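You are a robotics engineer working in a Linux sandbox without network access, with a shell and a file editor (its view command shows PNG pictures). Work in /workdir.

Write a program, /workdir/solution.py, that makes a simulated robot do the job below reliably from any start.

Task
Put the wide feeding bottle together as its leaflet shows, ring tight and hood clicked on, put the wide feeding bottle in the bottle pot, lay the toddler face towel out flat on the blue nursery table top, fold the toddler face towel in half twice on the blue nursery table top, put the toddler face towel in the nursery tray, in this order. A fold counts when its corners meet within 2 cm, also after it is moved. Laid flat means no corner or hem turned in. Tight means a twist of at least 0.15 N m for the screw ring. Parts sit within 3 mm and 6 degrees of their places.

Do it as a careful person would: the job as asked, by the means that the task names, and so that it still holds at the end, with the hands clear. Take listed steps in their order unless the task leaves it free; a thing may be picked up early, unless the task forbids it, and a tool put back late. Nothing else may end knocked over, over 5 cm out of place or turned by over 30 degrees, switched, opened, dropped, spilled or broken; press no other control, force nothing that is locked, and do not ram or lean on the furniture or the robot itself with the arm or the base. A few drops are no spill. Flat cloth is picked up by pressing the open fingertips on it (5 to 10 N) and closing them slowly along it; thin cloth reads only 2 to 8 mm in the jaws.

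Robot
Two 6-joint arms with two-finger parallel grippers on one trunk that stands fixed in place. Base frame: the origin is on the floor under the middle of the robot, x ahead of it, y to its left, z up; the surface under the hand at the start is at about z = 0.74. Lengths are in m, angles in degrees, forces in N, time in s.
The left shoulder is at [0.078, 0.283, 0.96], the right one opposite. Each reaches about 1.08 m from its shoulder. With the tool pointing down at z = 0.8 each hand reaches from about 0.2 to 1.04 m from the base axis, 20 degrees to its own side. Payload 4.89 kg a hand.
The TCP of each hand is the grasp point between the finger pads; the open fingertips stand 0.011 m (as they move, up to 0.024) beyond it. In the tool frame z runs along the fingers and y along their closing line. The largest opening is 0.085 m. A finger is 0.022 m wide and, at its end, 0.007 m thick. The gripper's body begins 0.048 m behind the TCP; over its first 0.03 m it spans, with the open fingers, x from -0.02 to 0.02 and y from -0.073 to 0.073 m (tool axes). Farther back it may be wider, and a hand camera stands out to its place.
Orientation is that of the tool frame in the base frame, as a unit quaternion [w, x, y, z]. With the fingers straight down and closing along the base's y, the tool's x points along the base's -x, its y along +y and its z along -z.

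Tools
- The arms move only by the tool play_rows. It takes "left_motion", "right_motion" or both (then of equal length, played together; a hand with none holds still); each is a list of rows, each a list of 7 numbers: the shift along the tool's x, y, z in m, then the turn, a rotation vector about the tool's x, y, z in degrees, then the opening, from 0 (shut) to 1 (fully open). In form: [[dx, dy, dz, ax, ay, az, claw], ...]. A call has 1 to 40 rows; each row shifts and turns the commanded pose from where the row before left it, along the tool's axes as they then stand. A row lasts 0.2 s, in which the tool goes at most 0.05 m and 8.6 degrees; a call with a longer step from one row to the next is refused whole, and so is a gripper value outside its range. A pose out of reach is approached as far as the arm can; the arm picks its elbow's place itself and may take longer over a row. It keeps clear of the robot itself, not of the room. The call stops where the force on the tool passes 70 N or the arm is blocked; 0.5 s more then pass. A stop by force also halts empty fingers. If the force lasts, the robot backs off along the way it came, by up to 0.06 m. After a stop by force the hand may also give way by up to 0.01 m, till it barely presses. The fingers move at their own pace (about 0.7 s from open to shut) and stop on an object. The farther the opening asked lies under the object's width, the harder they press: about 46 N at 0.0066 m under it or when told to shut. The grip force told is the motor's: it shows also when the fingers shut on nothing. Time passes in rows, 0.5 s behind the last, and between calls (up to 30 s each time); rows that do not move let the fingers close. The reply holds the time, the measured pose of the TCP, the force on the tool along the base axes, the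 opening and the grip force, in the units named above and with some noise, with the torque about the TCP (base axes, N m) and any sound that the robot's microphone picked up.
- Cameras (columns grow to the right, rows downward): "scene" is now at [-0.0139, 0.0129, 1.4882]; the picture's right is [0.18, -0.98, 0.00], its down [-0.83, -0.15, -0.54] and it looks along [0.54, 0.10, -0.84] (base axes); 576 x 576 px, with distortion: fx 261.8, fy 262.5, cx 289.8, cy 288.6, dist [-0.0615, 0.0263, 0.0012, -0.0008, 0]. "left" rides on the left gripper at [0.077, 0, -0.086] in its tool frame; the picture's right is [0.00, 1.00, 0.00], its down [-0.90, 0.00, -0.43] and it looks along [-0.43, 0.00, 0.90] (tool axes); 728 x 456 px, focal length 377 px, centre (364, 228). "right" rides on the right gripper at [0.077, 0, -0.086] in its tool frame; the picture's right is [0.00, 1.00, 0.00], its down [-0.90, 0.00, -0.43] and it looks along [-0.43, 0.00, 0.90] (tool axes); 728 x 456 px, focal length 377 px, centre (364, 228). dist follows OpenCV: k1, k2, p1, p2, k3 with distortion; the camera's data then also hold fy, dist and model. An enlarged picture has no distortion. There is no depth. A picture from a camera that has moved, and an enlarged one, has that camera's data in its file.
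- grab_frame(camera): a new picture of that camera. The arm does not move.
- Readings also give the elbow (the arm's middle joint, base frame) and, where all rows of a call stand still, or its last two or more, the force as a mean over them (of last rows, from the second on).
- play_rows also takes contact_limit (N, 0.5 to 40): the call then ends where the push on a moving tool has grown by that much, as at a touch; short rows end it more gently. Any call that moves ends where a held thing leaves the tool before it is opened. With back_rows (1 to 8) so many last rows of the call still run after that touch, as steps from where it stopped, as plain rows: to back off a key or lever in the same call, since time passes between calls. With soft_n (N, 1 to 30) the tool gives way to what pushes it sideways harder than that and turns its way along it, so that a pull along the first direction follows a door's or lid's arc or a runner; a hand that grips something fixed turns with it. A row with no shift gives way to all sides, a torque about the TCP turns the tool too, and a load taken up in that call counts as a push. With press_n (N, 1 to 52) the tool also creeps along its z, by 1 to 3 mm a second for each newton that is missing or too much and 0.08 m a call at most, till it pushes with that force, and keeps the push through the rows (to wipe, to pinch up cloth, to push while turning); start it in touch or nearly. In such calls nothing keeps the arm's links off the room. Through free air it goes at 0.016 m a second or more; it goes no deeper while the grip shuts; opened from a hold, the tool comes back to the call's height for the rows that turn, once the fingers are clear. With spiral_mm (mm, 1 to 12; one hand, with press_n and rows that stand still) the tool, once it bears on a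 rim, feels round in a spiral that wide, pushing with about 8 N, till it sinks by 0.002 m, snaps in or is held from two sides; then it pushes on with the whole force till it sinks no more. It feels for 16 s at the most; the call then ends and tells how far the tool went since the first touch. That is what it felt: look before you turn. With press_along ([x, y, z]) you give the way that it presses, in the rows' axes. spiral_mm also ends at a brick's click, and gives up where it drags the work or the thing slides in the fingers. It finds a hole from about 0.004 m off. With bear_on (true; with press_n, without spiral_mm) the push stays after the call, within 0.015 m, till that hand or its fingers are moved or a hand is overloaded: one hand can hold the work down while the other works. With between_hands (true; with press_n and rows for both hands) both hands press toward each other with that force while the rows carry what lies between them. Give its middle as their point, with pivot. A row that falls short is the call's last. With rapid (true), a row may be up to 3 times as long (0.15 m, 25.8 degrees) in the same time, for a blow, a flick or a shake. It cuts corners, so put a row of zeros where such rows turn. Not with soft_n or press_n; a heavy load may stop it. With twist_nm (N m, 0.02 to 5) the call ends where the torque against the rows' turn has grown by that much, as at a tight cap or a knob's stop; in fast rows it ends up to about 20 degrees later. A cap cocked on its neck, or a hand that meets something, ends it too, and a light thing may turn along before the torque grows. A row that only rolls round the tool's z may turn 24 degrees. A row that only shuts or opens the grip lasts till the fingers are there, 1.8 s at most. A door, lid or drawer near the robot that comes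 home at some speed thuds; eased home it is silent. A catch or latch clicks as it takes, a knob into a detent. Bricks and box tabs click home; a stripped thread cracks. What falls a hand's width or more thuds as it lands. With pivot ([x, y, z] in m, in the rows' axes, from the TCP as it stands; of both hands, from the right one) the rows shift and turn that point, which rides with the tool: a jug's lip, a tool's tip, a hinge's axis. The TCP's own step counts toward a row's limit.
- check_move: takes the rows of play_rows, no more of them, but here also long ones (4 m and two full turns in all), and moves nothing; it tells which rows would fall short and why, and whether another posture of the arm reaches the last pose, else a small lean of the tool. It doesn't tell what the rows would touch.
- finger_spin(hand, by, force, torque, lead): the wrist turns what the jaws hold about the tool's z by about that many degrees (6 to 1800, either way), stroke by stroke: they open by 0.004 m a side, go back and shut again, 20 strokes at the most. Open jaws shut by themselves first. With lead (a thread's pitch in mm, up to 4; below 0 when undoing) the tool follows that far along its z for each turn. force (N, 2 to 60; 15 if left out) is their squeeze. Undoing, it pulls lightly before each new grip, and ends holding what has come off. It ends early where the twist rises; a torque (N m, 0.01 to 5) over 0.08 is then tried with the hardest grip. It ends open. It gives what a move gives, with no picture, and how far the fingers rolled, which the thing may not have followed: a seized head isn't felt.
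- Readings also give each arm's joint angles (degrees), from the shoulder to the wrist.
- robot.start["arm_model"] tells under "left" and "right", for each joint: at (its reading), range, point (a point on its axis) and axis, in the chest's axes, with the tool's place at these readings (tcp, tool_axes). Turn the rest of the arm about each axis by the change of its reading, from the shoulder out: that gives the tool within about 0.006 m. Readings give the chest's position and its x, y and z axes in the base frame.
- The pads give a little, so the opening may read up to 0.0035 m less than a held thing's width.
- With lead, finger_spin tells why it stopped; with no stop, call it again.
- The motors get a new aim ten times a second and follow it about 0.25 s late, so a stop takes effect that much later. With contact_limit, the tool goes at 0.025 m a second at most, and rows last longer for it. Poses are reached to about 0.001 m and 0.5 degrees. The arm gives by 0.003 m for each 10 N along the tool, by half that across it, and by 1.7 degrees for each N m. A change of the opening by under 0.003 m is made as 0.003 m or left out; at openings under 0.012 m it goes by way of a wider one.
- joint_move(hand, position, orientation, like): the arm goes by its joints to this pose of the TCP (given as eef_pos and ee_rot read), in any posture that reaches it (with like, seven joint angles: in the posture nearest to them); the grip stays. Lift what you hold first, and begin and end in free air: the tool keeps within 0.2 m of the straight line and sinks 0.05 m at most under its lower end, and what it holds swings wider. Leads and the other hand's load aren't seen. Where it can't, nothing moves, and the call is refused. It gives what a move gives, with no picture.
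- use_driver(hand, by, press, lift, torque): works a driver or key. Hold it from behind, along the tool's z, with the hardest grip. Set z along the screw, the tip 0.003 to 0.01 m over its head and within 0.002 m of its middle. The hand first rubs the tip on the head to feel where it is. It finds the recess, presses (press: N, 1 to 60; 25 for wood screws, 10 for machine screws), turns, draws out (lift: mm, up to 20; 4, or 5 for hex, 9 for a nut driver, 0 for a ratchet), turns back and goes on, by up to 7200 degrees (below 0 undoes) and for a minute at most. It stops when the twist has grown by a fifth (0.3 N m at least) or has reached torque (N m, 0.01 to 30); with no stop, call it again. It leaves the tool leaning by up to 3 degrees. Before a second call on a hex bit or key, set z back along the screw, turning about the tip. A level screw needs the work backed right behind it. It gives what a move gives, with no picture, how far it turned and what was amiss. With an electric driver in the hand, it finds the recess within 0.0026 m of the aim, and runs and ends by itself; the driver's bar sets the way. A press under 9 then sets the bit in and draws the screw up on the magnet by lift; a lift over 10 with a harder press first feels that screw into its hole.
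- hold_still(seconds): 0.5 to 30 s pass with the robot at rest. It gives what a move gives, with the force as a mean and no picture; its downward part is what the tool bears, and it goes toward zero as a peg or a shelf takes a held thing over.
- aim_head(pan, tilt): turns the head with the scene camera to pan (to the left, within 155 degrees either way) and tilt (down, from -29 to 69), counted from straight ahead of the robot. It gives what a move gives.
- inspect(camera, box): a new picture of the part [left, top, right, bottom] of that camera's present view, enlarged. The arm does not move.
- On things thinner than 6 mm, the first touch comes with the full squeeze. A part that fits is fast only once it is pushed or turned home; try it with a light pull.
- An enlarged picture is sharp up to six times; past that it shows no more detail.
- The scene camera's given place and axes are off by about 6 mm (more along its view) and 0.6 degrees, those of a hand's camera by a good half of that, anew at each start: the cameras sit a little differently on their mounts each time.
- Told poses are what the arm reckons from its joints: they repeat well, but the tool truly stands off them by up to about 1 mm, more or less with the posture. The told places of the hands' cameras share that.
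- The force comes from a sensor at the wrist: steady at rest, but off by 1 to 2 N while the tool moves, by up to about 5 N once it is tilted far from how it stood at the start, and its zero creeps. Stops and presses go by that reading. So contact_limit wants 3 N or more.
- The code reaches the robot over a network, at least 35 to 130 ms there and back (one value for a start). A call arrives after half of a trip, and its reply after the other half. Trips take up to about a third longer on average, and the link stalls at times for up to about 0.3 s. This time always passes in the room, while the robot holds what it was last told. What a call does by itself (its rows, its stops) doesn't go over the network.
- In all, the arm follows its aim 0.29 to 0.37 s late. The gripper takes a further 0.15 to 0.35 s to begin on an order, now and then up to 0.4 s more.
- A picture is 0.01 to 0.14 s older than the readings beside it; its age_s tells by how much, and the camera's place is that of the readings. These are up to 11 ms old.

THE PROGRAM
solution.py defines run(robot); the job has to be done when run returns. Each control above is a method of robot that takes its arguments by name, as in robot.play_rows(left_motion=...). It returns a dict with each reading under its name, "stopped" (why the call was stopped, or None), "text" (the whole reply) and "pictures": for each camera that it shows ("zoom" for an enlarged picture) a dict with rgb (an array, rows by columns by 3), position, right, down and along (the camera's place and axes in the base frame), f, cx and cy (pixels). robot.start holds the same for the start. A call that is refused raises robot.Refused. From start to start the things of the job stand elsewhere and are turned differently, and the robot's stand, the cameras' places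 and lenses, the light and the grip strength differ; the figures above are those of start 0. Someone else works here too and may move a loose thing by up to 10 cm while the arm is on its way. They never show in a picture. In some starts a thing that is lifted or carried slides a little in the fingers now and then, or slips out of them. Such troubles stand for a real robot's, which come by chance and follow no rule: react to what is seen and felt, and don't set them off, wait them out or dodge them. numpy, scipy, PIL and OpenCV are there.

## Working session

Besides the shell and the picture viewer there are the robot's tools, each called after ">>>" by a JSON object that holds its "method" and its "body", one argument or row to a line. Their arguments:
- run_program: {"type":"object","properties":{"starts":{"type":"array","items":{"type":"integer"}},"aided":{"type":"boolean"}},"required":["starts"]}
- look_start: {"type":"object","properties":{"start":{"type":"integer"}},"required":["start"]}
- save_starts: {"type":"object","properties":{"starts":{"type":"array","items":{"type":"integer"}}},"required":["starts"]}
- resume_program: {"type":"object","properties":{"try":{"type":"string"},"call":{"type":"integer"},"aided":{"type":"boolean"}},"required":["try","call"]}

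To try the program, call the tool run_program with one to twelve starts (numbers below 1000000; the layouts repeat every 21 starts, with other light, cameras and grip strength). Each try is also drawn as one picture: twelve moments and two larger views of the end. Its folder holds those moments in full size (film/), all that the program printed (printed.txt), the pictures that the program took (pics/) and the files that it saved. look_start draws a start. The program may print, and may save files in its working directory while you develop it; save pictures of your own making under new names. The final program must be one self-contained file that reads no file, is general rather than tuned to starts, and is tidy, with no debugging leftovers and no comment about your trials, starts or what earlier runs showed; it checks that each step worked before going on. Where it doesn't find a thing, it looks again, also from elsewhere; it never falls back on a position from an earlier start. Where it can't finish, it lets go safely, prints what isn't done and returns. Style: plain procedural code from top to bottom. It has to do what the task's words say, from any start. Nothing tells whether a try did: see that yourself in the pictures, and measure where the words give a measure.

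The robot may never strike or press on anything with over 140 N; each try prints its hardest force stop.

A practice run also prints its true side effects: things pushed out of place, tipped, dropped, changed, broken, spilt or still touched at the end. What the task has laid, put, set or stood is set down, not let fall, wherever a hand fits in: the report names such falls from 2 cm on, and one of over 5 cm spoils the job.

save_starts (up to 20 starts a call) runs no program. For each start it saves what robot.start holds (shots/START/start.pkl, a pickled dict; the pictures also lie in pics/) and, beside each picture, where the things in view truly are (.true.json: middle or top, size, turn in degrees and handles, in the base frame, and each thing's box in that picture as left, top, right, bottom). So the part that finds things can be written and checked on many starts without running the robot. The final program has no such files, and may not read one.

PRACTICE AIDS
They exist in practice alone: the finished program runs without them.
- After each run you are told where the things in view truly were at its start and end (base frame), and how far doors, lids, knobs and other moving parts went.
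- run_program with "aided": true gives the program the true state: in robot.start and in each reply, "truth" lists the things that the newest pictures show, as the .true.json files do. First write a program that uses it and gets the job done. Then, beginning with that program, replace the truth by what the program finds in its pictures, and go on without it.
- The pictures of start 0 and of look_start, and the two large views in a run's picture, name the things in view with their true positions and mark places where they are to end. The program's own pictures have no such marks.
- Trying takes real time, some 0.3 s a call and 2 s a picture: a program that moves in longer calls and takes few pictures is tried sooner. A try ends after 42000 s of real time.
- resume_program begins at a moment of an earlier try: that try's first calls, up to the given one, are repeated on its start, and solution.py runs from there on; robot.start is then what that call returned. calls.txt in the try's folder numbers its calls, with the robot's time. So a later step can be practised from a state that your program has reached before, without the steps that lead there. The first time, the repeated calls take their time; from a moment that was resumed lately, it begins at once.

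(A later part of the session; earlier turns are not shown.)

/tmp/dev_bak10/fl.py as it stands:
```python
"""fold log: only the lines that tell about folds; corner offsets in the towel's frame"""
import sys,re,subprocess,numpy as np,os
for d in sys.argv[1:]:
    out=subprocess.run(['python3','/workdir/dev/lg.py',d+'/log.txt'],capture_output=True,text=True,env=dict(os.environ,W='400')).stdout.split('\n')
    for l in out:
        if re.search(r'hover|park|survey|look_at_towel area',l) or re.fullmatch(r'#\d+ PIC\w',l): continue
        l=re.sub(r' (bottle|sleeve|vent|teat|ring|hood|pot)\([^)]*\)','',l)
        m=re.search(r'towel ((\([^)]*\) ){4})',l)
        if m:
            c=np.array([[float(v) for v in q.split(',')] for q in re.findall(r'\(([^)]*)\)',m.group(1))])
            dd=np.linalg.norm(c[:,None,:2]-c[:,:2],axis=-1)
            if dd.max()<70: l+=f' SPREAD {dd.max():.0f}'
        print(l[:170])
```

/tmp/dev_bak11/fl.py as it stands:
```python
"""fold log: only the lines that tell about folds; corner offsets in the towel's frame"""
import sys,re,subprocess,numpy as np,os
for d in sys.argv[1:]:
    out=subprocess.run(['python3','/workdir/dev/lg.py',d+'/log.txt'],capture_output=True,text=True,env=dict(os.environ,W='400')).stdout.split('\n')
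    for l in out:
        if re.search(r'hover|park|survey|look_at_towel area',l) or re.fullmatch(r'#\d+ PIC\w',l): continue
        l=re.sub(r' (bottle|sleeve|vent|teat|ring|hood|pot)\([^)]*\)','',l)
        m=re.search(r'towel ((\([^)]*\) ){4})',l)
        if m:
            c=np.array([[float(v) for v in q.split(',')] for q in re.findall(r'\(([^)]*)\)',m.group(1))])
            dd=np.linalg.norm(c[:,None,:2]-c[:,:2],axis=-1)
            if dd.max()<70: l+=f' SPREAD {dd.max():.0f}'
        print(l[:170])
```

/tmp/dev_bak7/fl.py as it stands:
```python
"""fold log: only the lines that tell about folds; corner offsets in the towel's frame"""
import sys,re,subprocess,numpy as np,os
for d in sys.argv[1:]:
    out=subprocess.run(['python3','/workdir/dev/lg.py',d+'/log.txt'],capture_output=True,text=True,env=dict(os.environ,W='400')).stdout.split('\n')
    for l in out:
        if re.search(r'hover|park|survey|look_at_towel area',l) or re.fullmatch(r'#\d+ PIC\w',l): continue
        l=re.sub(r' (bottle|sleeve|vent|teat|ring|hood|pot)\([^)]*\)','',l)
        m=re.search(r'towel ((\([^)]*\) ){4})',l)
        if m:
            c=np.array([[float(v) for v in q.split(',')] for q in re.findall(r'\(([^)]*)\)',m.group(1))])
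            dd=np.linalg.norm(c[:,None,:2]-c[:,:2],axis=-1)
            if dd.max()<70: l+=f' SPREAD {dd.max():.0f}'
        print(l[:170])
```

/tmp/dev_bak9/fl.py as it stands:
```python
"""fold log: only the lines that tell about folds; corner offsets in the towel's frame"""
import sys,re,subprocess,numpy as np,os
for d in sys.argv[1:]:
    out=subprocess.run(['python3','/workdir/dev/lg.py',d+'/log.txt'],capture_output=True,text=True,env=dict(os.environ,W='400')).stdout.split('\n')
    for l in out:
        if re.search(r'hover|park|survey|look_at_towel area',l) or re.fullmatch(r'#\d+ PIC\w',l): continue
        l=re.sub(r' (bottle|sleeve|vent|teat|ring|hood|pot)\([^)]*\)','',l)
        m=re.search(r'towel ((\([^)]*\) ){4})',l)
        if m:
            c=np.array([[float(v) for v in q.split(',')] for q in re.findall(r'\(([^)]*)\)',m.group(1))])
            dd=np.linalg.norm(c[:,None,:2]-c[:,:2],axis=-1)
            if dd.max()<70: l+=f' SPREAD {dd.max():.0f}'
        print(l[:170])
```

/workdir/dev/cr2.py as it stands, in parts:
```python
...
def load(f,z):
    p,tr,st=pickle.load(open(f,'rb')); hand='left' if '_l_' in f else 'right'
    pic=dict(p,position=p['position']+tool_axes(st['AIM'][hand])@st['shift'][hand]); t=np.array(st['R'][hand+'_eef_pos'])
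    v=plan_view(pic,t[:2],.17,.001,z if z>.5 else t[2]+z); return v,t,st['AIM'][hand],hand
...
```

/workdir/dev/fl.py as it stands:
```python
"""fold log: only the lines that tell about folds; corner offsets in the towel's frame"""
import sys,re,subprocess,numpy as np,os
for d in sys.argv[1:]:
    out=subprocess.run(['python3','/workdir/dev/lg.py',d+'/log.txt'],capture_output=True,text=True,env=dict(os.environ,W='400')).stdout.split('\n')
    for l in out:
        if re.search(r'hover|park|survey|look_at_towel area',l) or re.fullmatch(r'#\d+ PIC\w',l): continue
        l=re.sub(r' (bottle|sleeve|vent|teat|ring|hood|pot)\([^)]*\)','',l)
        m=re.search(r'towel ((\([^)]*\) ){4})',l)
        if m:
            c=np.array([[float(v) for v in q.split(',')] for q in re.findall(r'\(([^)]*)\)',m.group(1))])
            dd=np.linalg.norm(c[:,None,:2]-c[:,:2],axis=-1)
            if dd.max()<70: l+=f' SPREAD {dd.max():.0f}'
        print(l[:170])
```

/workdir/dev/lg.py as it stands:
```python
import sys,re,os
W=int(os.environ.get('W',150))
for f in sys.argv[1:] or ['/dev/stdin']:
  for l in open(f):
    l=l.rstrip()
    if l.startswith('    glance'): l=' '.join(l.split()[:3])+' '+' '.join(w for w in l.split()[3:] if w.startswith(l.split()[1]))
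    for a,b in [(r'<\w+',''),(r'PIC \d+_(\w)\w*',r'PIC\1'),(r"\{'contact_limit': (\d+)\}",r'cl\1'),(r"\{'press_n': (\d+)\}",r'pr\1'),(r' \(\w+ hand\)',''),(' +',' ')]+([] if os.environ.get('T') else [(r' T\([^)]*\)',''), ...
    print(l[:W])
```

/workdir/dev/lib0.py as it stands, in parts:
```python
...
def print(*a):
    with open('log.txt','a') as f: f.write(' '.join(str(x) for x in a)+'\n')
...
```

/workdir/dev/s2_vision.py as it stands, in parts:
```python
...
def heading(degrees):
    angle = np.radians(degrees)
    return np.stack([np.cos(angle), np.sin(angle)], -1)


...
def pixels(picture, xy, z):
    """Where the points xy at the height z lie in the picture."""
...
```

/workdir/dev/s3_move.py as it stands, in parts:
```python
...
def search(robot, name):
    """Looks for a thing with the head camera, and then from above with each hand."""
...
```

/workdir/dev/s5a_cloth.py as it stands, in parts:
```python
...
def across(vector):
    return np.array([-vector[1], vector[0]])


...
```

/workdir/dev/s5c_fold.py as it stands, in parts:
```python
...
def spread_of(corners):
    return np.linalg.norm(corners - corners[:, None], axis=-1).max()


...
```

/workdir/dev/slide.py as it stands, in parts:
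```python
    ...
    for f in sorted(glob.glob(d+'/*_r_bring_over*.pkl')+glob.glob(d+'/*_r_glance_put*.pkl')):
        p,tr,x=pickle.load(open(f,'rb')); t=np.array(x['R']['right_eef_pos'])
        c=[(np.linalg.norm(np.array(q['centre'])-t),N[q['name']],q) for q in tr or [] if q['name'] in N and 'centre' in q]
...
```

```bash
cd /workdir; python3 dev/fl.py runs/028_start14 | sed -n '/^#23[0-9] /,/^#300 /p' | cut -c1-190
```

```text
#235 424s pinch:1148 L(727.9,248.1,772.2) o65.0 F0.5 R(722.5,-55.7,773.8) o65.0 F0.4
#236 426s pinch:1152 L(728.6,247.8,760.3) o65.4 F5.6 R(722.6,-55.5,761) o65.7 F6.3 pr7
#237 429s pinch:1157 L(700.1,245.4,767.1) o5.3 F8.4 R(693.9,-54.9,767.2) o4.2 F7.4 pr7
#238 431s pinch:1158 L(699,245.6,778.5) o4.9 F-0.2 R(692.6,-55.1,779.1) o4.2 F-0.2
#239 PICs towel (692,-65,766) (474,-66,743) (491,271,752) (701,253,771) open 0.86
#240 434s swing_over:1447 L(557.9,240.3,800.3) o4.9 F0.2 R(545.4,-66.8,800.4) o4.2 F-0.2
#241 PICl towel (545,-77,787) (467,-66,743) (492,270,752) (560,247,793) open 0.53
 fold_gauge l (485,269) front 73 d 141 side 27
 fold_gauge r (466,-66) front 80 d 145 side 1
#243 436s swing_over:1462 L(544.1,241.1,800.3) o4.9 F-0.1 R(527.8,-64.1,800.5) o4.2 F0.5
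#244 PICl towel (527,-74,787) (466,-66,743) (492,270,752) (546,248,793) open 0.51
 fold_gauge l (486,269) front 59 d 138 side 26
 fold_gauge r (466,-66) front 62 d 134 side 3
#246 437s swing_over:1462 L(534.6,240.2,800.2) o4.9 F-0.3 R(525.8,-64.4,800.2) o4.2 F-0.1
#247 PICl towel (525,-75,787) (466,-66,743) (492,270,752) (537,247,793) open 0.51
 fold_gauge l (486,268) front 49 d 135 side 26
 fold_gauge r (465,-66) front 61 d 134 side 3
#249 438s swing_over:1462 L(530.2,239.5,800.1) o4.9 F-0.2 R(523.6,-64.2,800.1) o4.2 F-0.5
#250 PICl towel (523,-75,787) (465,-66,743) (492,270,752) (532,246,793) open 0.51
 fold_gauge l (486,268) front 45 d 132 side 27
 fold_gauge r (465,-67) front 59 d 134 side 4
#252 440s swing_over:1462 L(530,240.1,800.3) o4.9 F0 R(520.9,-65.3,800.3) o4.2 F-0.5
#253 441s fold_lengthwise:1512 L(521,240,782.8) o4.6 F1.4 R(513,-64.7,782.3) o3.4 F0
#254 PICs towel (518,-75,771) (463,-65,745) (493,270,752) (526,247,776) open 0.51
#255 446s let_go:1165 L(502.5,240.7,923.7) o75.2 F-0.3 R(493.3,-65.6,924.1) o75.6 F0.3
#256 PICl> towel (468,-75,748) (463,-65,743) (492,270,752) (485,253,755) open 0.52
 stacked_corners l at(486,268) (3,-14) (3,-17) (-6,2)
#257 PICr>
 stacked_corners r at(465,-67) (-3,8) (1,-1) (-4,8)
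 fold_lengthwise => 10,9,8,-3
 box_of 136.8,350.5 fill 0.95
 corner_below d(11,-4.6) 105
 outermost (485.2,268.9) way(-6.8,-99.8)
 outermost (485.2,268.9) way(-6.8,-99.8)
#264 453s pinch:1148 L(545.3,250.7,775.9) o70.3 F0.5
#265 455s pinch:1152 L(545.4,249.6,762.3) o70.3 F2.4 pr7
#266 457s pinch:1152 L(545.5,249.4,761.7) o70.7 F6.1 pr7
#267 460s pinch:1157 L(544.5,218.7,771.3) o8.0 F10.7 pr7
#268 461s pinch:1158 L(543,217.5,782.1) o6.8 F-0.2
#269 PICs towel (468,-71,748) (463,-61,743) (501,247,761) (484,220,794) open 0.47
 outermost (485.2,268.9) way(-6.8,-99.8)
#270 465s swing_over:1447 L(520.2,5,809.5) o6.8 F0
#271 PICl towel (468,-71,748) (463,-61,743) (473,31,790) (461,-3,820) open 0.28
 fold_gauge l (461,-75) front 83 d 200 side 53
#272 466s swing_over:1462 L(524.1,-12.4,809.4) o6.8 F-0.3
#273 PICl towel (468,-71,748) (463,-61,743) (476,13,790) (465,-21,820) open 0.28
 fold_gauge l (462,-73) front 65 d 185 side 58
#274 467s swing_over:1462 L(524.2,-18.9,809.3) o6.8 F0.4
#275 PICl towel (468,-71,748) (463,-61,743) (476,7,790) (465,-27,820) open 0.27
 fold_gauge l (462,-74) front 59 d 185 side 59
#276 468s swing_over:1462 L(522.9,-18.9,809.4) o6.8 F0.2
#277 469s fold_across:1544 L(523.1,-19.3,792.3) o6.8 F0.6
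#278 PICs towel (468,-71,749) (463,-61,743) (473,3,772) (465,-33,804) open 0.27
#279 472s let_go:1165 L(523.5,-19,925.4) o65.4 F-0.8
#280 PICl towel (468,-71,748) (463,-61,743) (461,-60,763) (457,-70,754) open 0.28 SPREAD 13
 stacked_corners l at(462,-74) (-13,3) (-4,2) (-8,6)
 fold_across => 15
 box_of 143.4,179.5 fill 0.93
#286 480s pinch:1148 R(533.9,82.1,780.5) o85.1 F0.5
#287 482s pinch:1152 R(534.7,78.6,763.7) o85.1 F-0.1 pr7
#288 484s pinch:1152 R(534.5,78.5,758.3) o85.5 F7 pr7
#289 487s pinch:1157 R(533.2,41.6,773.3) o14.8 F9 pr7
#290 488s pinch:1158 R(532.4,40.1,784.6) o13.7 F-0.6
#291 PICs towel (470,-73,748) (464,-63,743) (462,-62,762) (459,-72,754) open 0.22 SPREAD 14
#292 498s lay_folded:1562 R(661.2,-278.8,835.3) o12.9 F-0.7
#293 500s lay_folded:1562 R(657,-203.3,790) o12.9 F-1.1
#294 PICs towel (600,-331,752) (597,-327,747) (588,-316,766) (598,-332,760) open 0.22 SPREAD 19
#295 503s let_go:1165 R(655.4,-182.5,924.4) o39.9 F0.6
 box_of 148.9,178.8 fill 0.94
#299 508s travel:389 R(616.5,-337.7,924.6) o39.9 F-0.1
 stacked_corners r at(588,-339) (-25,-1) (-5,-13) (-25,-1)
 put_in_tray => 23
#309 517s pinch_middle:1208 R(642,-252.4,779.7) o65.0 F1.8 cl5
#310 518s pinch:1148 R(642,-252.4,779.7) o65.0 F1.6
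#311 520s pinch:1152 R(642.4,-252.4,776.3) o65.4 F5 pr7
#312 524s pinch:1157 R(642.4,-252.3,781.1) o16.0 F7.8 pr7
#313 525s pinch:1158 R(642.3,-252.4,793.1) o15.6 F-0.3
#314 527s take_diagonal:1303 L(451.2,519.7,1061.2) o85.1 F-0.1
#315 532s take_diagonal:1305 R(579.3,-71.7,1430.6) o15.2 F-0.1
#316 534s look:1265 L(476.7,64.2,1120.5) o85.1 F-1
#317 PICl towel (592,-90,1343) (587,-78,1334) (585,-119,1376) (598,-105,1354) open 0.14 SPREAD 41
 lowest_tip (582,-68,1342)
#318 536s look:1265 L(418.3,-27.2,1387.2) o85.1 F-0.8
#320 537s look:1265 L(437.1,23.2,1386.9) o85.1 F-0.9
#322 539s look:1265 L(475.2,64.3,1387) o85.1 F-1
 lowest_tip (575,-47,1345)
#324 543s take_lowest_tip:1277 L(575.8,-47.5,1345.4) o6.8 F-0.9
#325 545s change_hands:1290 L(579.8,52,1382.9) o6.8 F-6.6 R(578.9,-53.9,1387.9) o14.4 F4.6
#326 548s change_hands:1294 R(493.2,-166.9,1385.6) o85.1 F-1.1
#327 549s change_hands:1295 L(579.8,70.9,1430.3) o6.5 F-1
 change_hands length 0.088
#328 551s look:1265 R(474.7,-64.4,1120.1) o85.1 F-1.2
#329 PICr towel (545,89,1318) (567,96,1285) (529,60,1346) (529,63,1313) open 0.14 SPREAD 52
 lowest_tip (607,49,1282)
#330 553s look:1265 R(415.3,24.3,1327.3) o85.1 F-2.3
#331 PICr towel (548,88,1317) (575,91,1281) (531,61,1345) (533,65,1312) open 0.14 SPREAD 53
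#332 554s look:1265 R(438,-22.4,1327.7) o85.1 F-1.2
#333 PICr towel (548,87,1316) (574,92,1282) (530,59,1345) (531,62,1312) open 0.14 SPREAD 55
#334 555s look:1265 R(475.5,-63.7,1327.1) o85.1 F-1.8
#335 PICr towel (546,90,1318) (574,95,1283) (528,60,1346) (529,63,1313) open 0.14 SPREAD 58
 lowest_tip (593,28,1264)
#336 560s take_lowest_tip:1277 R(593,28.5,1264) o12.5 F-1.6
#337 562s change_hands:1290 L(580.4,72.7,1343.8) o6.5 F-0.6 R(580.6,-72.2,1344.1) o12.5 F-1.1
#338 564s change_hands:1294 L(492.8,182.8,1344.2) o85.1 F-0.6
#339 566s change_hands:1295 R(579.8,-70.3,1430.5) o12.5 F-0.7
 change_hands length 0.172
#340 567s look:1265 L(475.7,63.9,1119.5) o85.1 F-1.2
#341 PICl towel (516,-61,1430) (573,-53,1392) (524,-13,1395) (522,-43,1464) open 0.11 SPREAD 63
 lowest_tip (597,-56,1324)
#342 569s look:1265 L(415.4,-26.7,1369.1) o85.1 F-1.2
#343 PICl towel (515,-61,1431) (574,-52,1392) (524,-16,1393) (522,-43,1464) open 0.11 SPREAD 62
#344 570s look:1265 L(436.6,21.9,1369.3) o85.1 F-1
#345 PICl towel (516,-60,1429) (574,-52,1392) (525,-10,1393) (522,-43,1464) open 0.11 SPREAD 65
#346 572s look:1265 L(474.7,63.6,1369.3) o85.1 F-0.7
#347 PICl towel (516,-61,1430) (574,-52,1392) (525,-13,1392) (522,-43,1464) open 0.11 SPREAD 63
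 lowest_tip (582,-8,1318)
#348 577s take_lowest_tip:1277 L(582.2,-8.8,1317.7) o8.7 F-0.7
#349 579s change_hands:1290 L(579,54.7,1366.6) o8.7 F-1.1 R(579.7,-55.3,1366.5) o12.5 F-0.2
#350 581s change_hands:1294 R(493.5,-165.7,1365.9) o85.1 F-1.2
#351 583s change_hands:1295 L(579.4,69.8,1430) o8.7 F-0.5
 change_hands length 0.128
#352 584s look:1265 R(475.1,-63.7,1120.1) o85.1 F-0.9
#353 PICr towel (539,79,1383) (573,99,1363) (535,39,1450) (529,49,1376) open 0.13
 lowest_tip none
#354 586s look:1265 R(416.2,26.3,1330.4) o85.1 F-2.4
#355 PICr towel (539,78,1382) (567,101,1362) (535,39,1449) (530,49,1375) open 0.12 SPREAD 70
#356 587s look:1265 R(436.8,-23,1330.4) o85.1 F-1.7
#357 PICr towel (539,76,1381) (572,96,1361) (536,40,1449) (527,45,1376) open 0.13 SPREAD 68
#358 589s look:1265 R(475,-64.1,1330.4) o85.1 F-1.6
#359 PICr towel (541,78,1381) (573,98,1362) (535,39,1449) (528,47,1375) open 0.12
 lowest_tip (552,11,1324)
#360 593s take_lowest_tip:1277 R(552,11.2,1324.4) o6.8 F-1
#361 595s change_hands:1290 L(579.8,54.9,1368.1) o8.7 F-0.4 R(580.1,-55,1368.2) o6.8 F-0.7
#362 598s change_hands:1294 L(492.7,165,1367.7) o84.7 F-1.1
#363 599s change_hands:1295 R(580.2,-69.9,1430.1) o6.8 F-0.6
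 change_hands length 0.124
#364 601s look:1265 L(475.1,64.1,1120) o84.7 F-0.7
#365 PICl towel (543,7,1419) (582,-22,1362) (592,42,1146) (643,-19,1119) open 0.1
 lowest_tip (626,-34,1138)
#366 602s look:1265 L(415.7,-26.2,1182.7) o84.7 F-0.4
#367 PICl towel (542,7,1419) (581,-22,1363) (595,46,1147) (643,-19,1119) open 0.1
#368 603s look:1265 L(437,22.7,1182.9) o84.7 F-0.7
#369 PICl towel (543,9,1420) (582,-21,1363) (591,48,1147) (640,-14,1119) open 0.1
#370 605s look:1265 L(474.7,63.6,1182.8) o84.7 F-1.1
#371 PICl towel (542,8,1420) (581,-21,1363) (591,51,1148) (639,-12,1119) open 0.1
 lowest_tip (643,-37,1138)
#372 612s take_lowest_tip:1277 L(643.2,-36.7,1137.7) o6.8 F-0.7
#373 614s change_hands:1290 L(579.5,110.7,1279) o3.4 F-1.1 R(579.4,-110.3,1280) o6.8 F-0.9
#374 616s change_hands:1293 L(580.4,71.2,1429) o3.0 F-1.4 R(563.3,50.5,1159) o6.8 F-0.7
#375 619s change_hands:1294 R(477.2,-59.1,1159.1) o84.7 F-1.3
#376 620s change_hands:1295 L(580.3,71.1,1430) o3.0 F-1
 change_hands length 0.301
#377 621s look:1265 R(474.9,-64.7,1120.4) o84.7 F-0.7
#378 PICr towel (700,103,1187) (505,55,1170) (572,76,1484) (575,78,1413) open 0.09
 lowest_tip (610,46,1165)
#379 622s look:1265 R(415.3,25,1210) o84.7 F-1.7
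#380 PICr towel (701,106,1188) (513,62,1169) (572,77,1484) (575,78,1413) open 0.09
#381 624s look:1265 R(437.7,-23.9,1210.3) o84.7 F-1.5
#382 PICr towel (701,108,1187) (514,62,1169) (573,76,1484) (575,78,1413) open 0.09
#383 625s look:1265 R(475.1,-64.6,1210.7) o84.7 F-1.2
 lowest_tip (636,65,1165)
#385 630s take_lowest_tip:1277 R(637.1,64.7,1164.4) o3.0 F-1.3
#386 632s change_hands:1290 L(580,110.2,1293.7) o3.0 F-0.5 R(580.8,-109.8,1292.8) o3.0 F-1
#387 634s change_hands:1293 L(563.8,-50.2,1185.3) o3.0 F0.4 R(581.4,-69.6,1428.1) o3.0 F-2.1
#388 637s change_hands:1294 L(477.7,59.8,1185) o84.7 F-1
#389 638s change_hands:1295 R(580,-70.3,1430) o3.0 F-0.5
 change_hands length 0.272
#390 639s look:1265 L(474.8,64.5,1119.6) o84.7 F-0.8
#391 PICl towel (594,-76,1351) (619,-43,1414) (567,19,1209) (575,-38,1168) open 0.15
 lowest_tip (580,-70,1201)
#392 641s look:1265 L(416.2,-26.5,1246.3) o84.7 F-1.1
#393 PICl towel (595,-76,1351) (619,-43,1414) (566,18,1209) (579,-41,1168) open 0.16
#394 642s look:1265 L(438,21.9,1245.8) o84.7 F-1.1
#395 PICl towel (594,-76,1351) (619,-43,1414) (566,20,1210) (578,-38,1168) open 0.16
#396 644s look:1265 L(475.5,63.6,1246.5) o84.7 F-0.9
 lowest_tip (572,-52,1189)
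#398 648s take_lowest_tip:1277 L(572.2,-53,1188.7) o2.7 F-0.8
#399 650s change_hands:1290 L(579.9,101.9,1309) o2.7 F-0.9 R(579.9,-102,1309) o3.0 F0
#400 651s change_hands:1293 L(580.6,69.9,1429.2) o2.7 F-0.8 R(564.5,50.3,1212.1) o3.0 F-1.3
#401 654s change_hands:1294 R(478.6,-59.7,1211.3) o85.1 F-1.5
#402 655s change_hands:1295 L(580.4,69.8,1429.1) o2.7 F-0.6
 change_hands length 0.242
#403 656s look:1265 R(474.5,-64.1,1121.2) o85.1 F-1.5
#404 PICr towel (647,130,1167) (533,98,1164) (575,80,1470) (586,64,1396) open 0.1
 lowest_tip (608,48,1153)
#405 658s look:1265 R(416.6,26.7,1196.9) o85.1 F-2.1
#406 PICr towel (674,110,1167) (538,100,1164) (574,80,1470) (586,65,1396) open 0.1
#407 659s look:1265 R(437.1,-22,1197.9) o85.1 F-1.4
#408 PICr towel (644,104,1159) (527,80,1161) (574,80,1470) (586,64,1396) open 0.12
#409 660s look:1265 R(476.3,-64.3,1197.4) o85.1 F-1.3
#410 PICr towel (662,111,1164) (532,93,1163) (575,80,1470) (586,64,1396) open 0.1
 lowest_tip (590,30,1153)
#411 668s take_lowest_tip:1277 R(588.9,30.1,1152.3) o6.1 F-1.3
#412 670s change_hands:1290 L(580.3,109.4,1289.7) o2.7 F-0.8 R(578.7,-109,1290.7) o5.3 F-0.5
#413 672s change_hands:1293 L(564,-51.6,1178.5) o2.7 F-0.9 R(579.3,-69.1,1429.8) o5.3 F-0.9
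#414 675s change_hands:1294 L(477.4,58.6,1178.1) o84.7 F-1.1
#415 675s change_hands:1295 R(579.1,-68.7,1430.7) o5.3 F-0.3
 change_hands length 0.280
#416 677s take_diagonal:1317 L(480.4,320.7,1120.3) o84.7 F-0.7
#418 684s take_diagonal:1319 R(606.6,108.1,818.6) o4.9 F0.7
#419 687s let_go:1165 R(605.9,108.6,925.4) o65.4 F-0.3
 take_diagonal => False
#421 PICs towel (585,109,778) (625,154,774) (589,198,743) (624,197,743) open 0.19
#426 698s pinch_middle:1208 L(630.1,149.2,787.4) o65.4 F3.5 cl5 row 16: touch
#427 698s pinch:1148 L(630.1,149.1,787.4) o65.4 F3.4
#428 700s pinch:1152 L(630.1,149.2,785.6) o65.7 F5.7 pr7
#429 705s pinch:1157 L(629.8,148.9,791.7) o14.8 F7.8 pr7
#430 706s pinch:1158 L(629.6,149.5,804) o13.7 F0.4
#431 708s take_diagonal:1303 R(447.2,-519.7,1059.3) o85.1 F0.2
#432 712s take_diagonal:1305 L(581.8,69.8,1430.3) o12.9 F-1.2
#433 715s look:1265 R(473.2,-64.5,1120.1) o85.1 F-1.7
#434 PICr towel (601,44,1350) (585,71,1408) (577,98,1218) (639,53,1293) open 0.15
 lowest_tip (573,75,1231)
#435 716s look:1265 R(414.6,26.3,1275.5) o85.1 F-1.7
#436 PICr towel (601,44,1350) (585,70,1408) (570,97,1219) (635,55,1293) open 0.15
#437 717s look:1265 R(436.9,-22.3,1276.4) o85.1 F-1.6
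#438 PICr towel (601,43,1350) (585,70,1407) (574,95,1217) (636,52,1293) open 0.15
#439 719s look:1265 R(475.1,-64.1,1276.5) o85.1 F-1.4
#440 PICr towel (601,43,1350) (585,70,1407) (576,97,1217) (638,52,1293) open 0.15
 lowest_tip (590,96,1237)
#441 726s take_lowest_tip:1277 R(589.8,95,1237.2) o3.4 F-1.4
#442 728s change_hands:1290 L(581.1,81.7,1333.4) o12.9 F0.2 R(579.4,-82.6,1332.2) o3.4 F-2.3
#443 730s change_hands:1294 L(494.5,191.7,1332.6) o84.7 F-1
#444 732s change_hands:1295 R(578.9,-71.4,1430.4) o3.0 F-0.2
 change_hands length 0.195
#445 734s look:1265 L(475.7,63.4,1119.7) o84.7 F-0.8
#446 PICl towel (623,-23,1038) (534,-111,1133) (576,-75,1399) (641,-157,1258) open 0.11
 lowest_tip (636,-26,1060)
#447 735s look:1265 L(416.7,-26.3,1105.1) o84.7 F-1
#448 PICl towel (621,-6,1039) (522,-97,1132) (576,-75,1399) (626,-159,1256) open 0.12
#449 736s look:1265 L(438.5,22.2,1105.1) o84.7 F-1.3
#450 PICl towel (623,-16,1038) (528,-100,1131) (576,-75,1399) (633,-156,1256) open 0.12
#451 738s look:1265 L(476.2,63.6,1104.8) o84.7 F-1.1
#452 PICl towel (622,-12,1038) (526,-99,1132) (576,-75,1399) (632,-156,1256) open 0.12
 lowest_tip (619,-2,1063)
#453 741s take_lowest_tip:1277 L(619.4,-2.2,1062.2) o2.7 F-0.8
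 take_diagonal => True
#454 745s draw_taut:1335 L(604.3,272.6,1169.8) o2.7 F-0.4 R(602.8,-84.1,1170.2) o3.0 F-1
#455 748s draw_taut:1337 L(604.3,314,1169.8) o2.7 F-0.3 R(602.9,-125.6,1170.4) o3.0 F0 cl3
 draw_taut 0.440
 towel_place at (604,95) yaw 0 run 100
#456 755s draw_out:1346 L(670.8,299.2,819.6) o2.7 F-0.3 R(670.6,-110.3,820.4) o3.0 F-0.2
#457 PICs towel (671,317,792) (567,178,750) (670,-129,796) (553,20,749) open 0.34
#458 758s let_go:1165 L(671.4,299.2,925.3) o65.4 F-0.2
#461 PICl towel (685,297,743) (571,166,750) (670,-129,795) (549,9,749) open 0.4
 corner_below d(-1.6,-18.3) 97
#462 762s pinch:1148 L(589.4,152.6,775.5) o65.4 F0.4
#463 764s pinch:1152 L(589.8,152.3,762.2) o65.4 F2 pr7
#464 766s pinch:1152 L(590.3,152.6,760.8) o66.1 F6 pr7
#465 769s pinch:1157 L(617.6,163.4,767.6) o4.6 F7.1 pr7
#466 770s pinch:1158 L(617.2,163.4,779.7) o4.6 F-0.5
#467 PICs towel (679,297,743) (613,178,775) (670,-128,795) (545,14,749) open 0.38
 pinch_corners => True
#468 773s lay_flat:1379 L(610.9,192.3,1089.8) o4.6 F-0.7 R(635.6,-70.8,1089.4) o3.0 F-1.2
#469 774s draw_taut:1335 L(603.6,226.1,1170.6) o4.6 F-0.5 R(602.5,-37.8,1170.3) o3.0 F-0.8
#470 776s draw_taut:1337 L(603.9,243.5,1169.8) o4.6 F-0.4 R(602.7,-55.2,1170.8) o3.0 F-0.2 cl3 row 7: touch
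 draw_taut 0.299
#471 PICs towel (566,267,931) (605,260,1165) (602,-72,1145) (591,-65,960) open 0.18
 towel_place at (604,95) yaw 0 run 100
#472 784s draw_out:1346 L(705.3,242.3,779.7) o4.2 F0.2 R(706,-52.2,780.3) o3.0 F-0.5
#473 786s let_go:1165 L(720.9,242.5,924.7) o50.2 F-0.5 R(720.9,-52.8,924.4) o50.5 F-0.7
#475 PICs towel (479,267,743) (742,260,744) (688,-62,748) (518,-69,749) open 0.86
 corner_below d(1.4,0.6) 90
 corner_below d(-1,3.9) 93
#481 794s pinch:1148 L(490.4,248.3,776.2) o65.0 F0.3 R(523.9,-46.5,775.1) o65.7 F0.5
#482 796s pinch:1152 L(490.5,248.3,763.1) o65.0 F0.2 R(524.1,-46.5,761) o65.7 F3.4 pr7
#483 798s pinch:1152 L(490.9,248.5,760) o65.7 F7 R(524.6,-46.2,760.2) o66.1 F6.1 pr7
#484 801s pinch:1157 L(519.8,249.7,767.1) o4.9 F8.2 R(552.7,-38.7,767) o8.7 F9.7 pr7
#485 802s pinch:1158 L(519.6,249.4,779) o4.6 F-0.5 R(552.7,-39.1,778.7) o8.0 F-0.1
#486 PICs towel (519,267,757) (735,281,745) (773,-42,748) (554,-53,767) open 0.89
 pinch_corners => True
#487 805s lay_flat:1379 L(561.5,238,1089.4) o4.6 F-0.5 R(577.4,-37.8,1090.3) o8.0 F-1
#488 806s draw_taut:1335 L(603.4,233,1169.5) o4.6 F-0.6 R(604.2,-43.1,1169.8) o8.0 F-0.3
#489 808s draw_taut:1337 L(602.5,246.5,1169.4) o4.6 F-0.1 R(603.9,-57.6,1170.5) o8.0 F-0.4 cl3 row 6: touch
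 draw_taut 0.304
#490 PICs towel (602,264,1148) (600,260,918) (623,-76,912) (602,-69,1158) open 0.1
 towel_place at (604,95) yaw 0 run 100
#491 816s draw_out:1346 L(704.5,245.1,779.3) o4.6 F0.4 R(704.7,-55.7,779.5) o8.0 F0.2
#492 818s let_go:1165 L(721,245.5,924.2) o50.2 F-0.5 R(721.4,-56.2,923.9) o49.8 F-0.9
#494 PICs towel (732,263,753) (474,262,749) (466,-75,743) (733,-72,744) open 1.0
 corner_below d(-7.1,-7.1) 99
 corner_below d(-3.4,-0.4) 98
 outermost (732.7,262.9) way(-100,-1.4)
 outermost (732.2,-74.1) way(-100,-1.4)
#500 828s pinch:1148 L(718,246.2,772.6) o65.0 F0.6 R(718.3,-56.8,771.8) o65.0 F0
#501 830s pinch:1152 L(718.6,246.1,760.2) o65.4 F5.9 R(718.5,-56.7,760.4) o65.7 F6.6 pr7
#502 833s pinch:1157 L(692.4,243.6,766.9) o5.3 F8.6 R(689.7,-57.8,768.9) o6.1 F7.6 pr7
#503 834s pinch:1158 L(691.1,243.9,778.9) o5.3 F-0.2 R(688.7,-57.9,779.6) o6.1 F-0.1
#504 PICs towel (693,258,771) (483,261,749) (476,-77,743) (689,-62,778) open 0.89
#505 837s swing_over:1447 L(551.1,234.4,800.7) o5.3 F0 R(539.9,-72.9,800.2) o6.1 F-0.2
#506 PICl towel (554,248,793) (485,260,749) (470,-78,743) (540,-77,799) open 0.51
 fold_gauge l (480,258) front 71 d 131 side 24
 fold_gauge r (469,-79) front 71 d 140 side 6
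#508 839s swing_over:1462 L(550.9,232.4,800.6) o5.3 F0.3 R(529.1,-75.2,800) o6.1 F-0.1
#509 PICl towel (553,246,793) (486,258,749) (465,-79,743) (529,-79,799) open 0.5
 fold_gauge l (481,256) front 70 d 131 side 24
 fold_gauge r (463,-80) front 66 d 137 side 5
#511 840s swing_over:1462 L(550.6,230.4,800.4) o5.3 F0 R(523,-75.9,800.4) o6.1 F-0.5
#512 PICl towel (553,244,793) (487,257,749) (460,-80,743) (523,-80,799) open 0.51
 fold_gauge l (482,255) front 69 d 131 side 25
 fold_gauge r (459,-82) front 64 d 136 side 6
#514 841s swing_over:1462 L(550.6,229.1,800.5) o5.3 F0.3 R(517.6,-77.9,800.3) o6.1 F-0.3
#515 PICl towel (553,243,793) (488,256,749) (457,-80,743) (518,-82,799) open 0.51
 fold_gauge l (482,254) front 69 d 131 side 25
 fold_gauge r (457,-82) front 61 d 136 side 4
#517 842s swing_over:1462 L(551,228.2,800.5) o5.3 F0 R(512.5,-77.6,800.2) o6.1 F-0.1
#518 PICl towel (554,242,793) (488,256,749) (457,-81,743) (512,-82,799) open 0.5
 fold_gauge l (483,253) front 68 d 130 side 25
 fold_gauge r (456,-81) front 57 d 137 side 4
#520 844s swing_over:1462 L(551.2,226.9,800.4) o5.3 F0.5 R(506.5,-78.2,800.1) o6.1 F-0.4
#521 PICl towel (554,241,793) (489,255,749) (456,-81,743) (506,-82,799) open 0.49
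 fold_gauge l (483,253) front 68 d 130 side 26
 fold_gauge r (456,-81) front 51 d 134 side 3
#523 845s swing_over:1462 L(551.2,227,800.3) o5.3 F0.5 R(505.6,-77.4,799.9) o6.1 F-0.2
#524 847s fold_lengthwise:1512 L(543,227.2,783.3) o5.3 F0.8 R(497.3,-77.1,782.4) o6.1 F0.6
#525 PICs towel (548,241,777) (489,255,749) (457,-82,743) (497,-81,782) open 0.5
#526 850s let_go:1165 L(523.9,227.4,925.2) o75.6 F-0.1 R(478,-77.8,924.3) o75.2 F-0.7
#527 PICl> towel (569,236,759) (488,254,749) (458,-82,743) (489,-81,783) open 0.5
 stacked_corners l at(483,253) (-46,-17) (-4,0) (-7,2)
#528 PICr>
 stacked_corners r at(456,-81) (-31,-10) (-3,2) (-4,3)
 fold_lengthwise => 7,-39,-10,-31
#535 860s pinch_middle:1208 R(525.6,-21.2,779.7) o65.4 F0.9 cl5
#536 861s pinch:1148 R(525.6,-21.2,779.9) o65.4 F0.4
#537 863s pinch:1152 R(525.8,-21,767.2) o65.7 F3.3 pr7
#538 865s pinch:1152 R(525.5,-20.6,766) o66.1 F5.8 pr7
#539 869s pinch:1157 R(525.9,-20.4,773.2) o8.7 F6.8 pr7
#540 870s pinch:1158 R(525,-20.9,784.7) o8.4 F-0.8
#541 871s take_diagonal:1303 L(448.6,519.4,1058.7) o85.1 F-0.2
#542 876s take_diagonal:1305 R(583.3,-69.2,1429.8) o7.6 F-1.2
#543 879s look:1265 L(474,63.8,1119.2) o85.1 F-0.3
Traceback (most recent call last):
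 File "solution.py", line 1739, in run
 try: (globals().get('experiment') or _run)(_Spy(robot))
 ~~~~~~~~~~~~~~~~~~~~~~~~~~~~~~~~~~~~~^^^^^^^^^^^^^
 File "solution.py", line 1750, in experiment
 do_towel(robot); log('TOWEL DONE')
 ~~~~~~~~^^^^^^^
 File "solution.py", line 1601, in do_towel
 offsets = fold_lengthwise(robot, spread_towel(robot, attempt > 0))
 ~~~~~~~~~~~~^^^^^^^^^^^^^^^^^^^^
 File "solution.py", line 1409, in spread_towel
 if len(holders()) == 1 and take_diagonal(robot):
 ~~~~~~~~~~~~~^^^^^^^
 File "solution.py", line 1695, in wrapped
 r=inner(*a,**k); t=fmt(r,*a,**k)
 File "solution.py", line 1311, in take_diagonal
 if take_lowest_tip(robot, holder, taker, missed):
 ~~~~~~~~~~~~~~~^^^^^^^^^^^^^^^^^^^^^^^^^^^^^^
 File "solution.py", line 1730, in take_lowest_tip
 r=t0(robot,h,t,m)
 File "solution.py", line 1268, in take_lowest_tip
 tip = lowest_tip([look(1.12, 52)], line + np.outer(np.arange(-0.12, 0.12, 0.002), heading(90 - 52 * SIDE[taker])))
 ~~~~^^^^^^^^^^
 File "solution.py", line 1266, in look
 return hand_picture(robot, taker)
 File "solution.py", line 414, in hand_picture
 picture = robot.grab_frame(camera=hand)['pictures'][hand]
 ~~~~~~~~~~~~~~~~^^^^^^^^^^^^^
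 File "solution.py", line 1670, in call
 if _tm.time()-_T0>CAP: raise RuntimeError('wall cap')
 ^^^^^^^^^^^^^^^^^^^^^^^^^^^^^^
RuntimeError: wall cap

END wall 9007
```

```bash
cd /workdir; cat > dev/tr.py <<'E'
"""corner offsets (along way; toward near side) from the bottom corner, on the table and in the tray"""
import sys,pickle,glob,re,numpy as np,cv2
src=''.join(open('/workdir/dev/'+f).read() for f in('s1_head.py','s2_vision.py','s3_move.py','s5a_cloth.py','s5b_towel.py','s5c_fold.py')); exec(src)
def own(f):
    p,tr,st=pickle.load(open(f,'rb')); c=[np.array(q['own_corners']) for q in tr or [] if 'own_corners' in q]
    return (c[0] if c else None),st
for d in sys.argv[1:]:
    fs=sorted(glob.glob(d+'/*.pkl'))
    for i,f in enumerate(fs):
        if not re.search('pinch_(grip_folded|put_in_tray)',f): continue
        later=[g for g in fs[i+1:i+5] if 'look_at_towel' in g]
        if not later or not any('lay_folded' in g for g in fs[i+1:i+3]): continue
        c0,s0=own(f); c1,_=own(later[0]); _,s1=own(fs[i+1]); order=np.argsort(c0[:,2])
        out=[]
        for c,s in((c0,s0),(c1,s1)):
            way=heading(s['AIM']['right'][3]+90); way*=-np.sign(way[1]); ax=np.array([way,-across(way)])
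            out.append(((c[order,:2]-c[order[0],:2])@ax.T*1000))
        fm=lambda a:' '.join('(%3.0f,%3.0f)'%tuple(v) for v in a[1:])
        print(d[5:].ljust(12),'table',fm(out[0]),'%2.0f'%spread_of(out[0]),'tray',fm(out[1]),'%2.0f'%spread_of(out[1]),'change',fm(out[1]-out[0]),'jaws %.1f'%(1000*s0['R']['right_opening']),'lean %.0f'%s1['AIM']['right'][5],'turn %.0f'%(s1['AIM']['right'][3]-s0['AIM']['right'][3]), (c1[order,2]*1000).round().astype(int))
E
python3 dev/tr.py runs/02[1-8]_*
```

```text
027_start1   table ( 11,  4) ( 20,  2) (  6,  5) 20 tray (  0,  4) ( 11, -5) ( -5,  5) 19 change (-11,  0) ( -9, -8) (-11,  0) jaws 16.5 lean -28 turn 12 [747 753 760 767]
027_start10  table (  6, 15) ( 30,  6) (  9,-12) 30 tray (-20, 29) (  6, 19) (-14,  5) 35 change (-26, 14) (-24, 14) (-23, 17) jaws 11.9 lean -28 turn 10 [748 747 756 767]
027_start16  table ( 13,  2) ( 27, -3) ( 18,-22) 28 tray (  4,  1) ( 21,-12) (  7,-20) 24 change ( -9, -1) ( -6, -9) (-10,  2) jaws 12.3 lean -28 turn -30 [747 752 757 770]
027_start5   table ( 11,  1) ( 23, -0) (  9,-19) 23 tray ( -0,  5) ( 14, -7) ( -1,-10) 18 change (-11,  4) ( -9, -6) (-10,  9) jaws 16.0 lean -28 turn 0 [747 752 758 769]
028_start14  table ( 10, -6) (  9,  5) ( -1,  2) 14 tray (  4, -3) (  5, -1) (-11,  8) 19 change ( -6,  4) ( -4, -5) (-11,  6) jaws 13.7 lean -28 turn 6 [747 752 760 765]
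028_start15  table ( 12, -8) ( 14, -2) (  7, -3) 15 tray (-19,  3) (-15, -1) (-22, -2) 22 change (-31, 10) (-29,  1) (-29,  1) jaws 13.2 lean -28 turn -6 [748 754 759 766]
028_start17  table ( 10, -1) ( 20, -6) (  5, -2) 21 tray ( -2,  2) (  8,-10) ( -8,  1) 20 change (-12,  3) (-11, -5) (-12,  3) jaws 15.2 lean -28 turn -15 [747 755 759 767]
```

```bash
cd /workdir; python3 dev/sheet.py /tmp/a.png 4 480 runs/028_start14/{280_l*,283_s*,291_s*,294_s*,298_s*,300_r*}.jpg runs/028_start15/{294_l*,31[0-9]_r_stack*}.jpg; cat dev/sheet.py
```

```text
import sys,cv2,numpy as np,os
out=sys.argv[1]; cols=int(sys.argv[2]); w=int(sys.argv[3]); ims=[]
for f in sys.argv[4:]:
    im=cv2.imread(f)
    if im is None: print('missing',f); continue
    im=cv2.resize(im,(w,int(im.shape[0]*w/im.shape[1])),interpolation=cv2.INTER_AREA)
    cv2.putText(im,os.path.basename(f)[:-4],(3,14),0,0.5,(0,0,255),1); ims.append(im)
rows=[]
for i in range(0,len(ims),cols):
    r=ims[i:i+cols]; H=max(x.shape[0] for x in r)
    r=[np.pad(x,((0,H-x.shape[0]),(0,0),(0,0))) for x in r]+[np.zeros((H,w,3),np.uint8)]*(cols-len(r))
    rows.append(np.hstack(r))
cv2.imwrite(out,np.vstack(rows))
```

View /tmp/a.png

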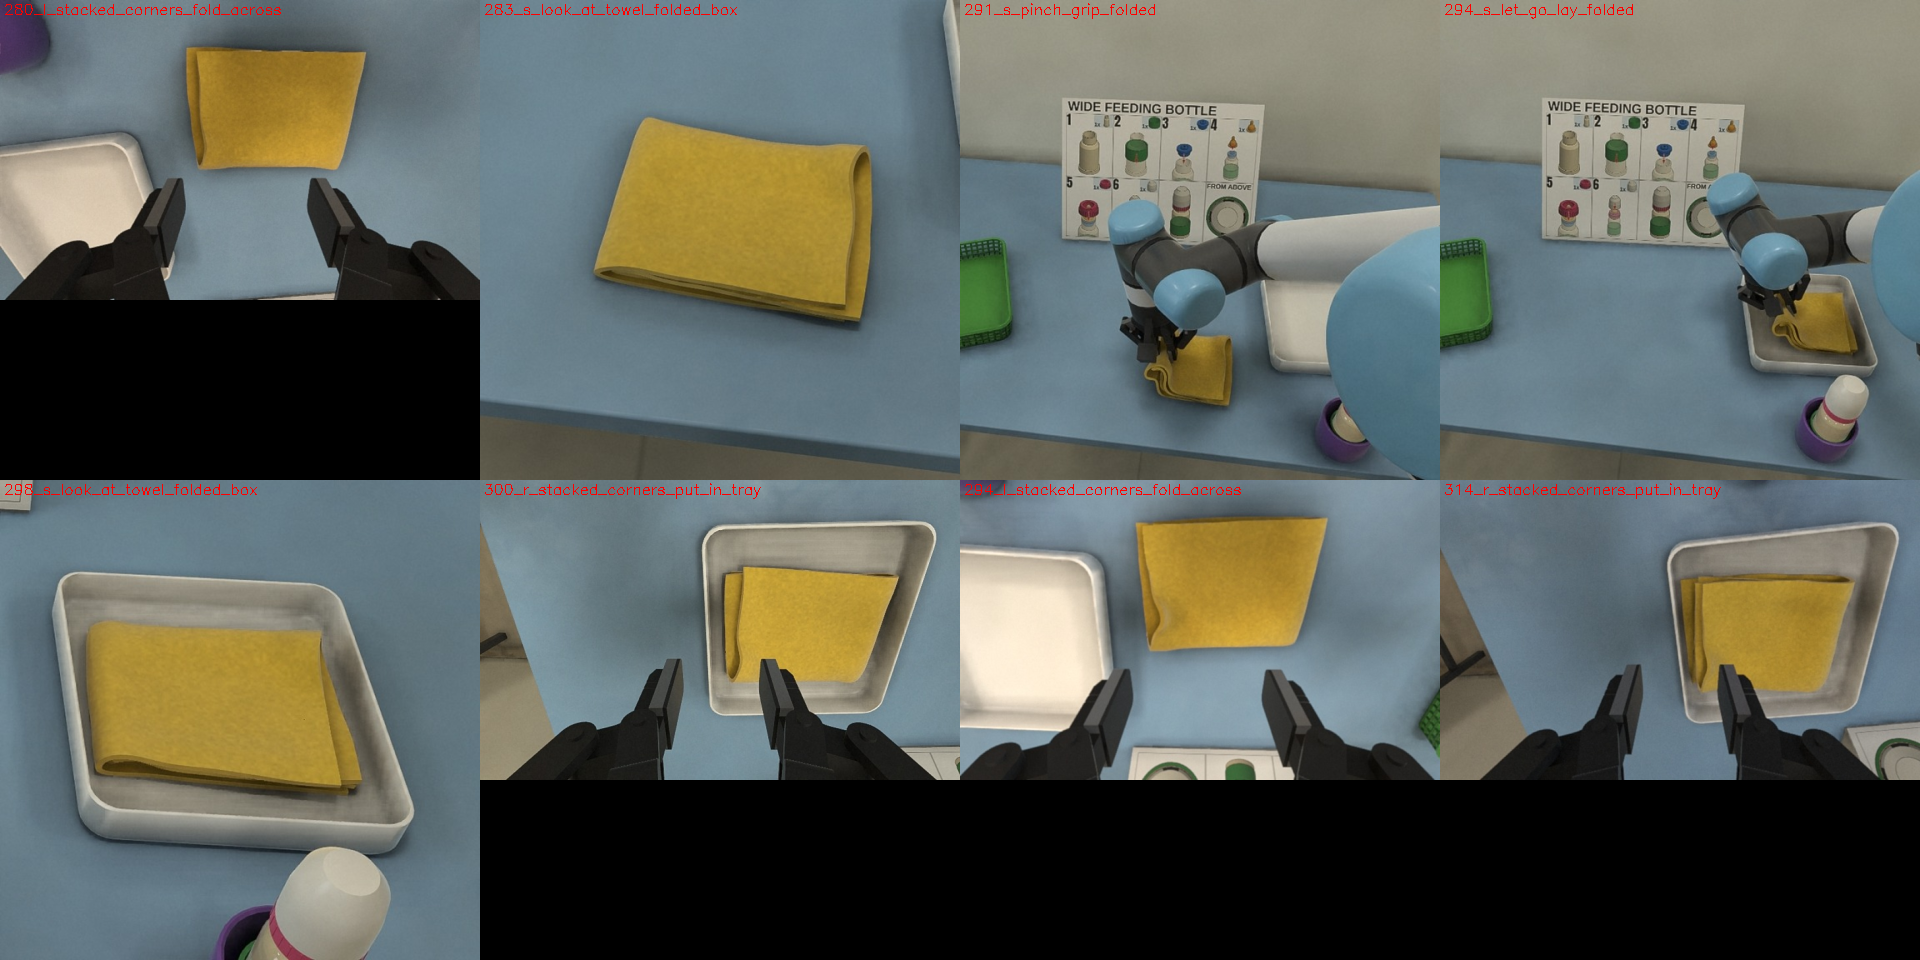

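```bash
cd /workdir; cat > /tmp/crop.py <<'E'
import sys,glob,re,cv2,numpy as np,pickle
src=''.join(open('/workdir/dev/'+f).read() for f in('s1_head.py','s2_vision.py')); exec(src)
rows=[]
for d in sys.argv[1:]:
    fs=sorted(glob.glob(d+'/*.pkl'))
    i=[k for k,f in enumerate(fs) if 'pinch_grip_folded' in f][0]
    row=[]
    for f in (fs[i-1],fs[i],fs[i+1],fs[i+3]):
        p,tr,st=pickle.load(open(f,'rb')); im=p['rgb'][...,::-1]
        if 'look_at' not in f:
            t=np.array(st['R']['right_eef_pos']); u,v=pixels(p,t[:2]+(0,-0.03),0.76).astype(int); h=im.shape[0]//7
            im=im[max(v-h,0):v+h,max(u-h,0):u+h]
        im=cv2.resize(np.ascontiguousarray(im),(400,400),interpolation=cv2.INTER_CUBIC); cv2.putText(im,d[5:]+f.split('/')[-1][:4],(3,14),0,0.5,(0,0,255),1); row.append(im)
    rows.append(np.hstack(row))
cv2.imwrite('/tmp/a.png',np.vstack(rows))
E
python3 /tmp/crop.py runs/028_start15 runs/027_start10 runs/028_start14 runs/028_start17
```

```text
(no output)
```

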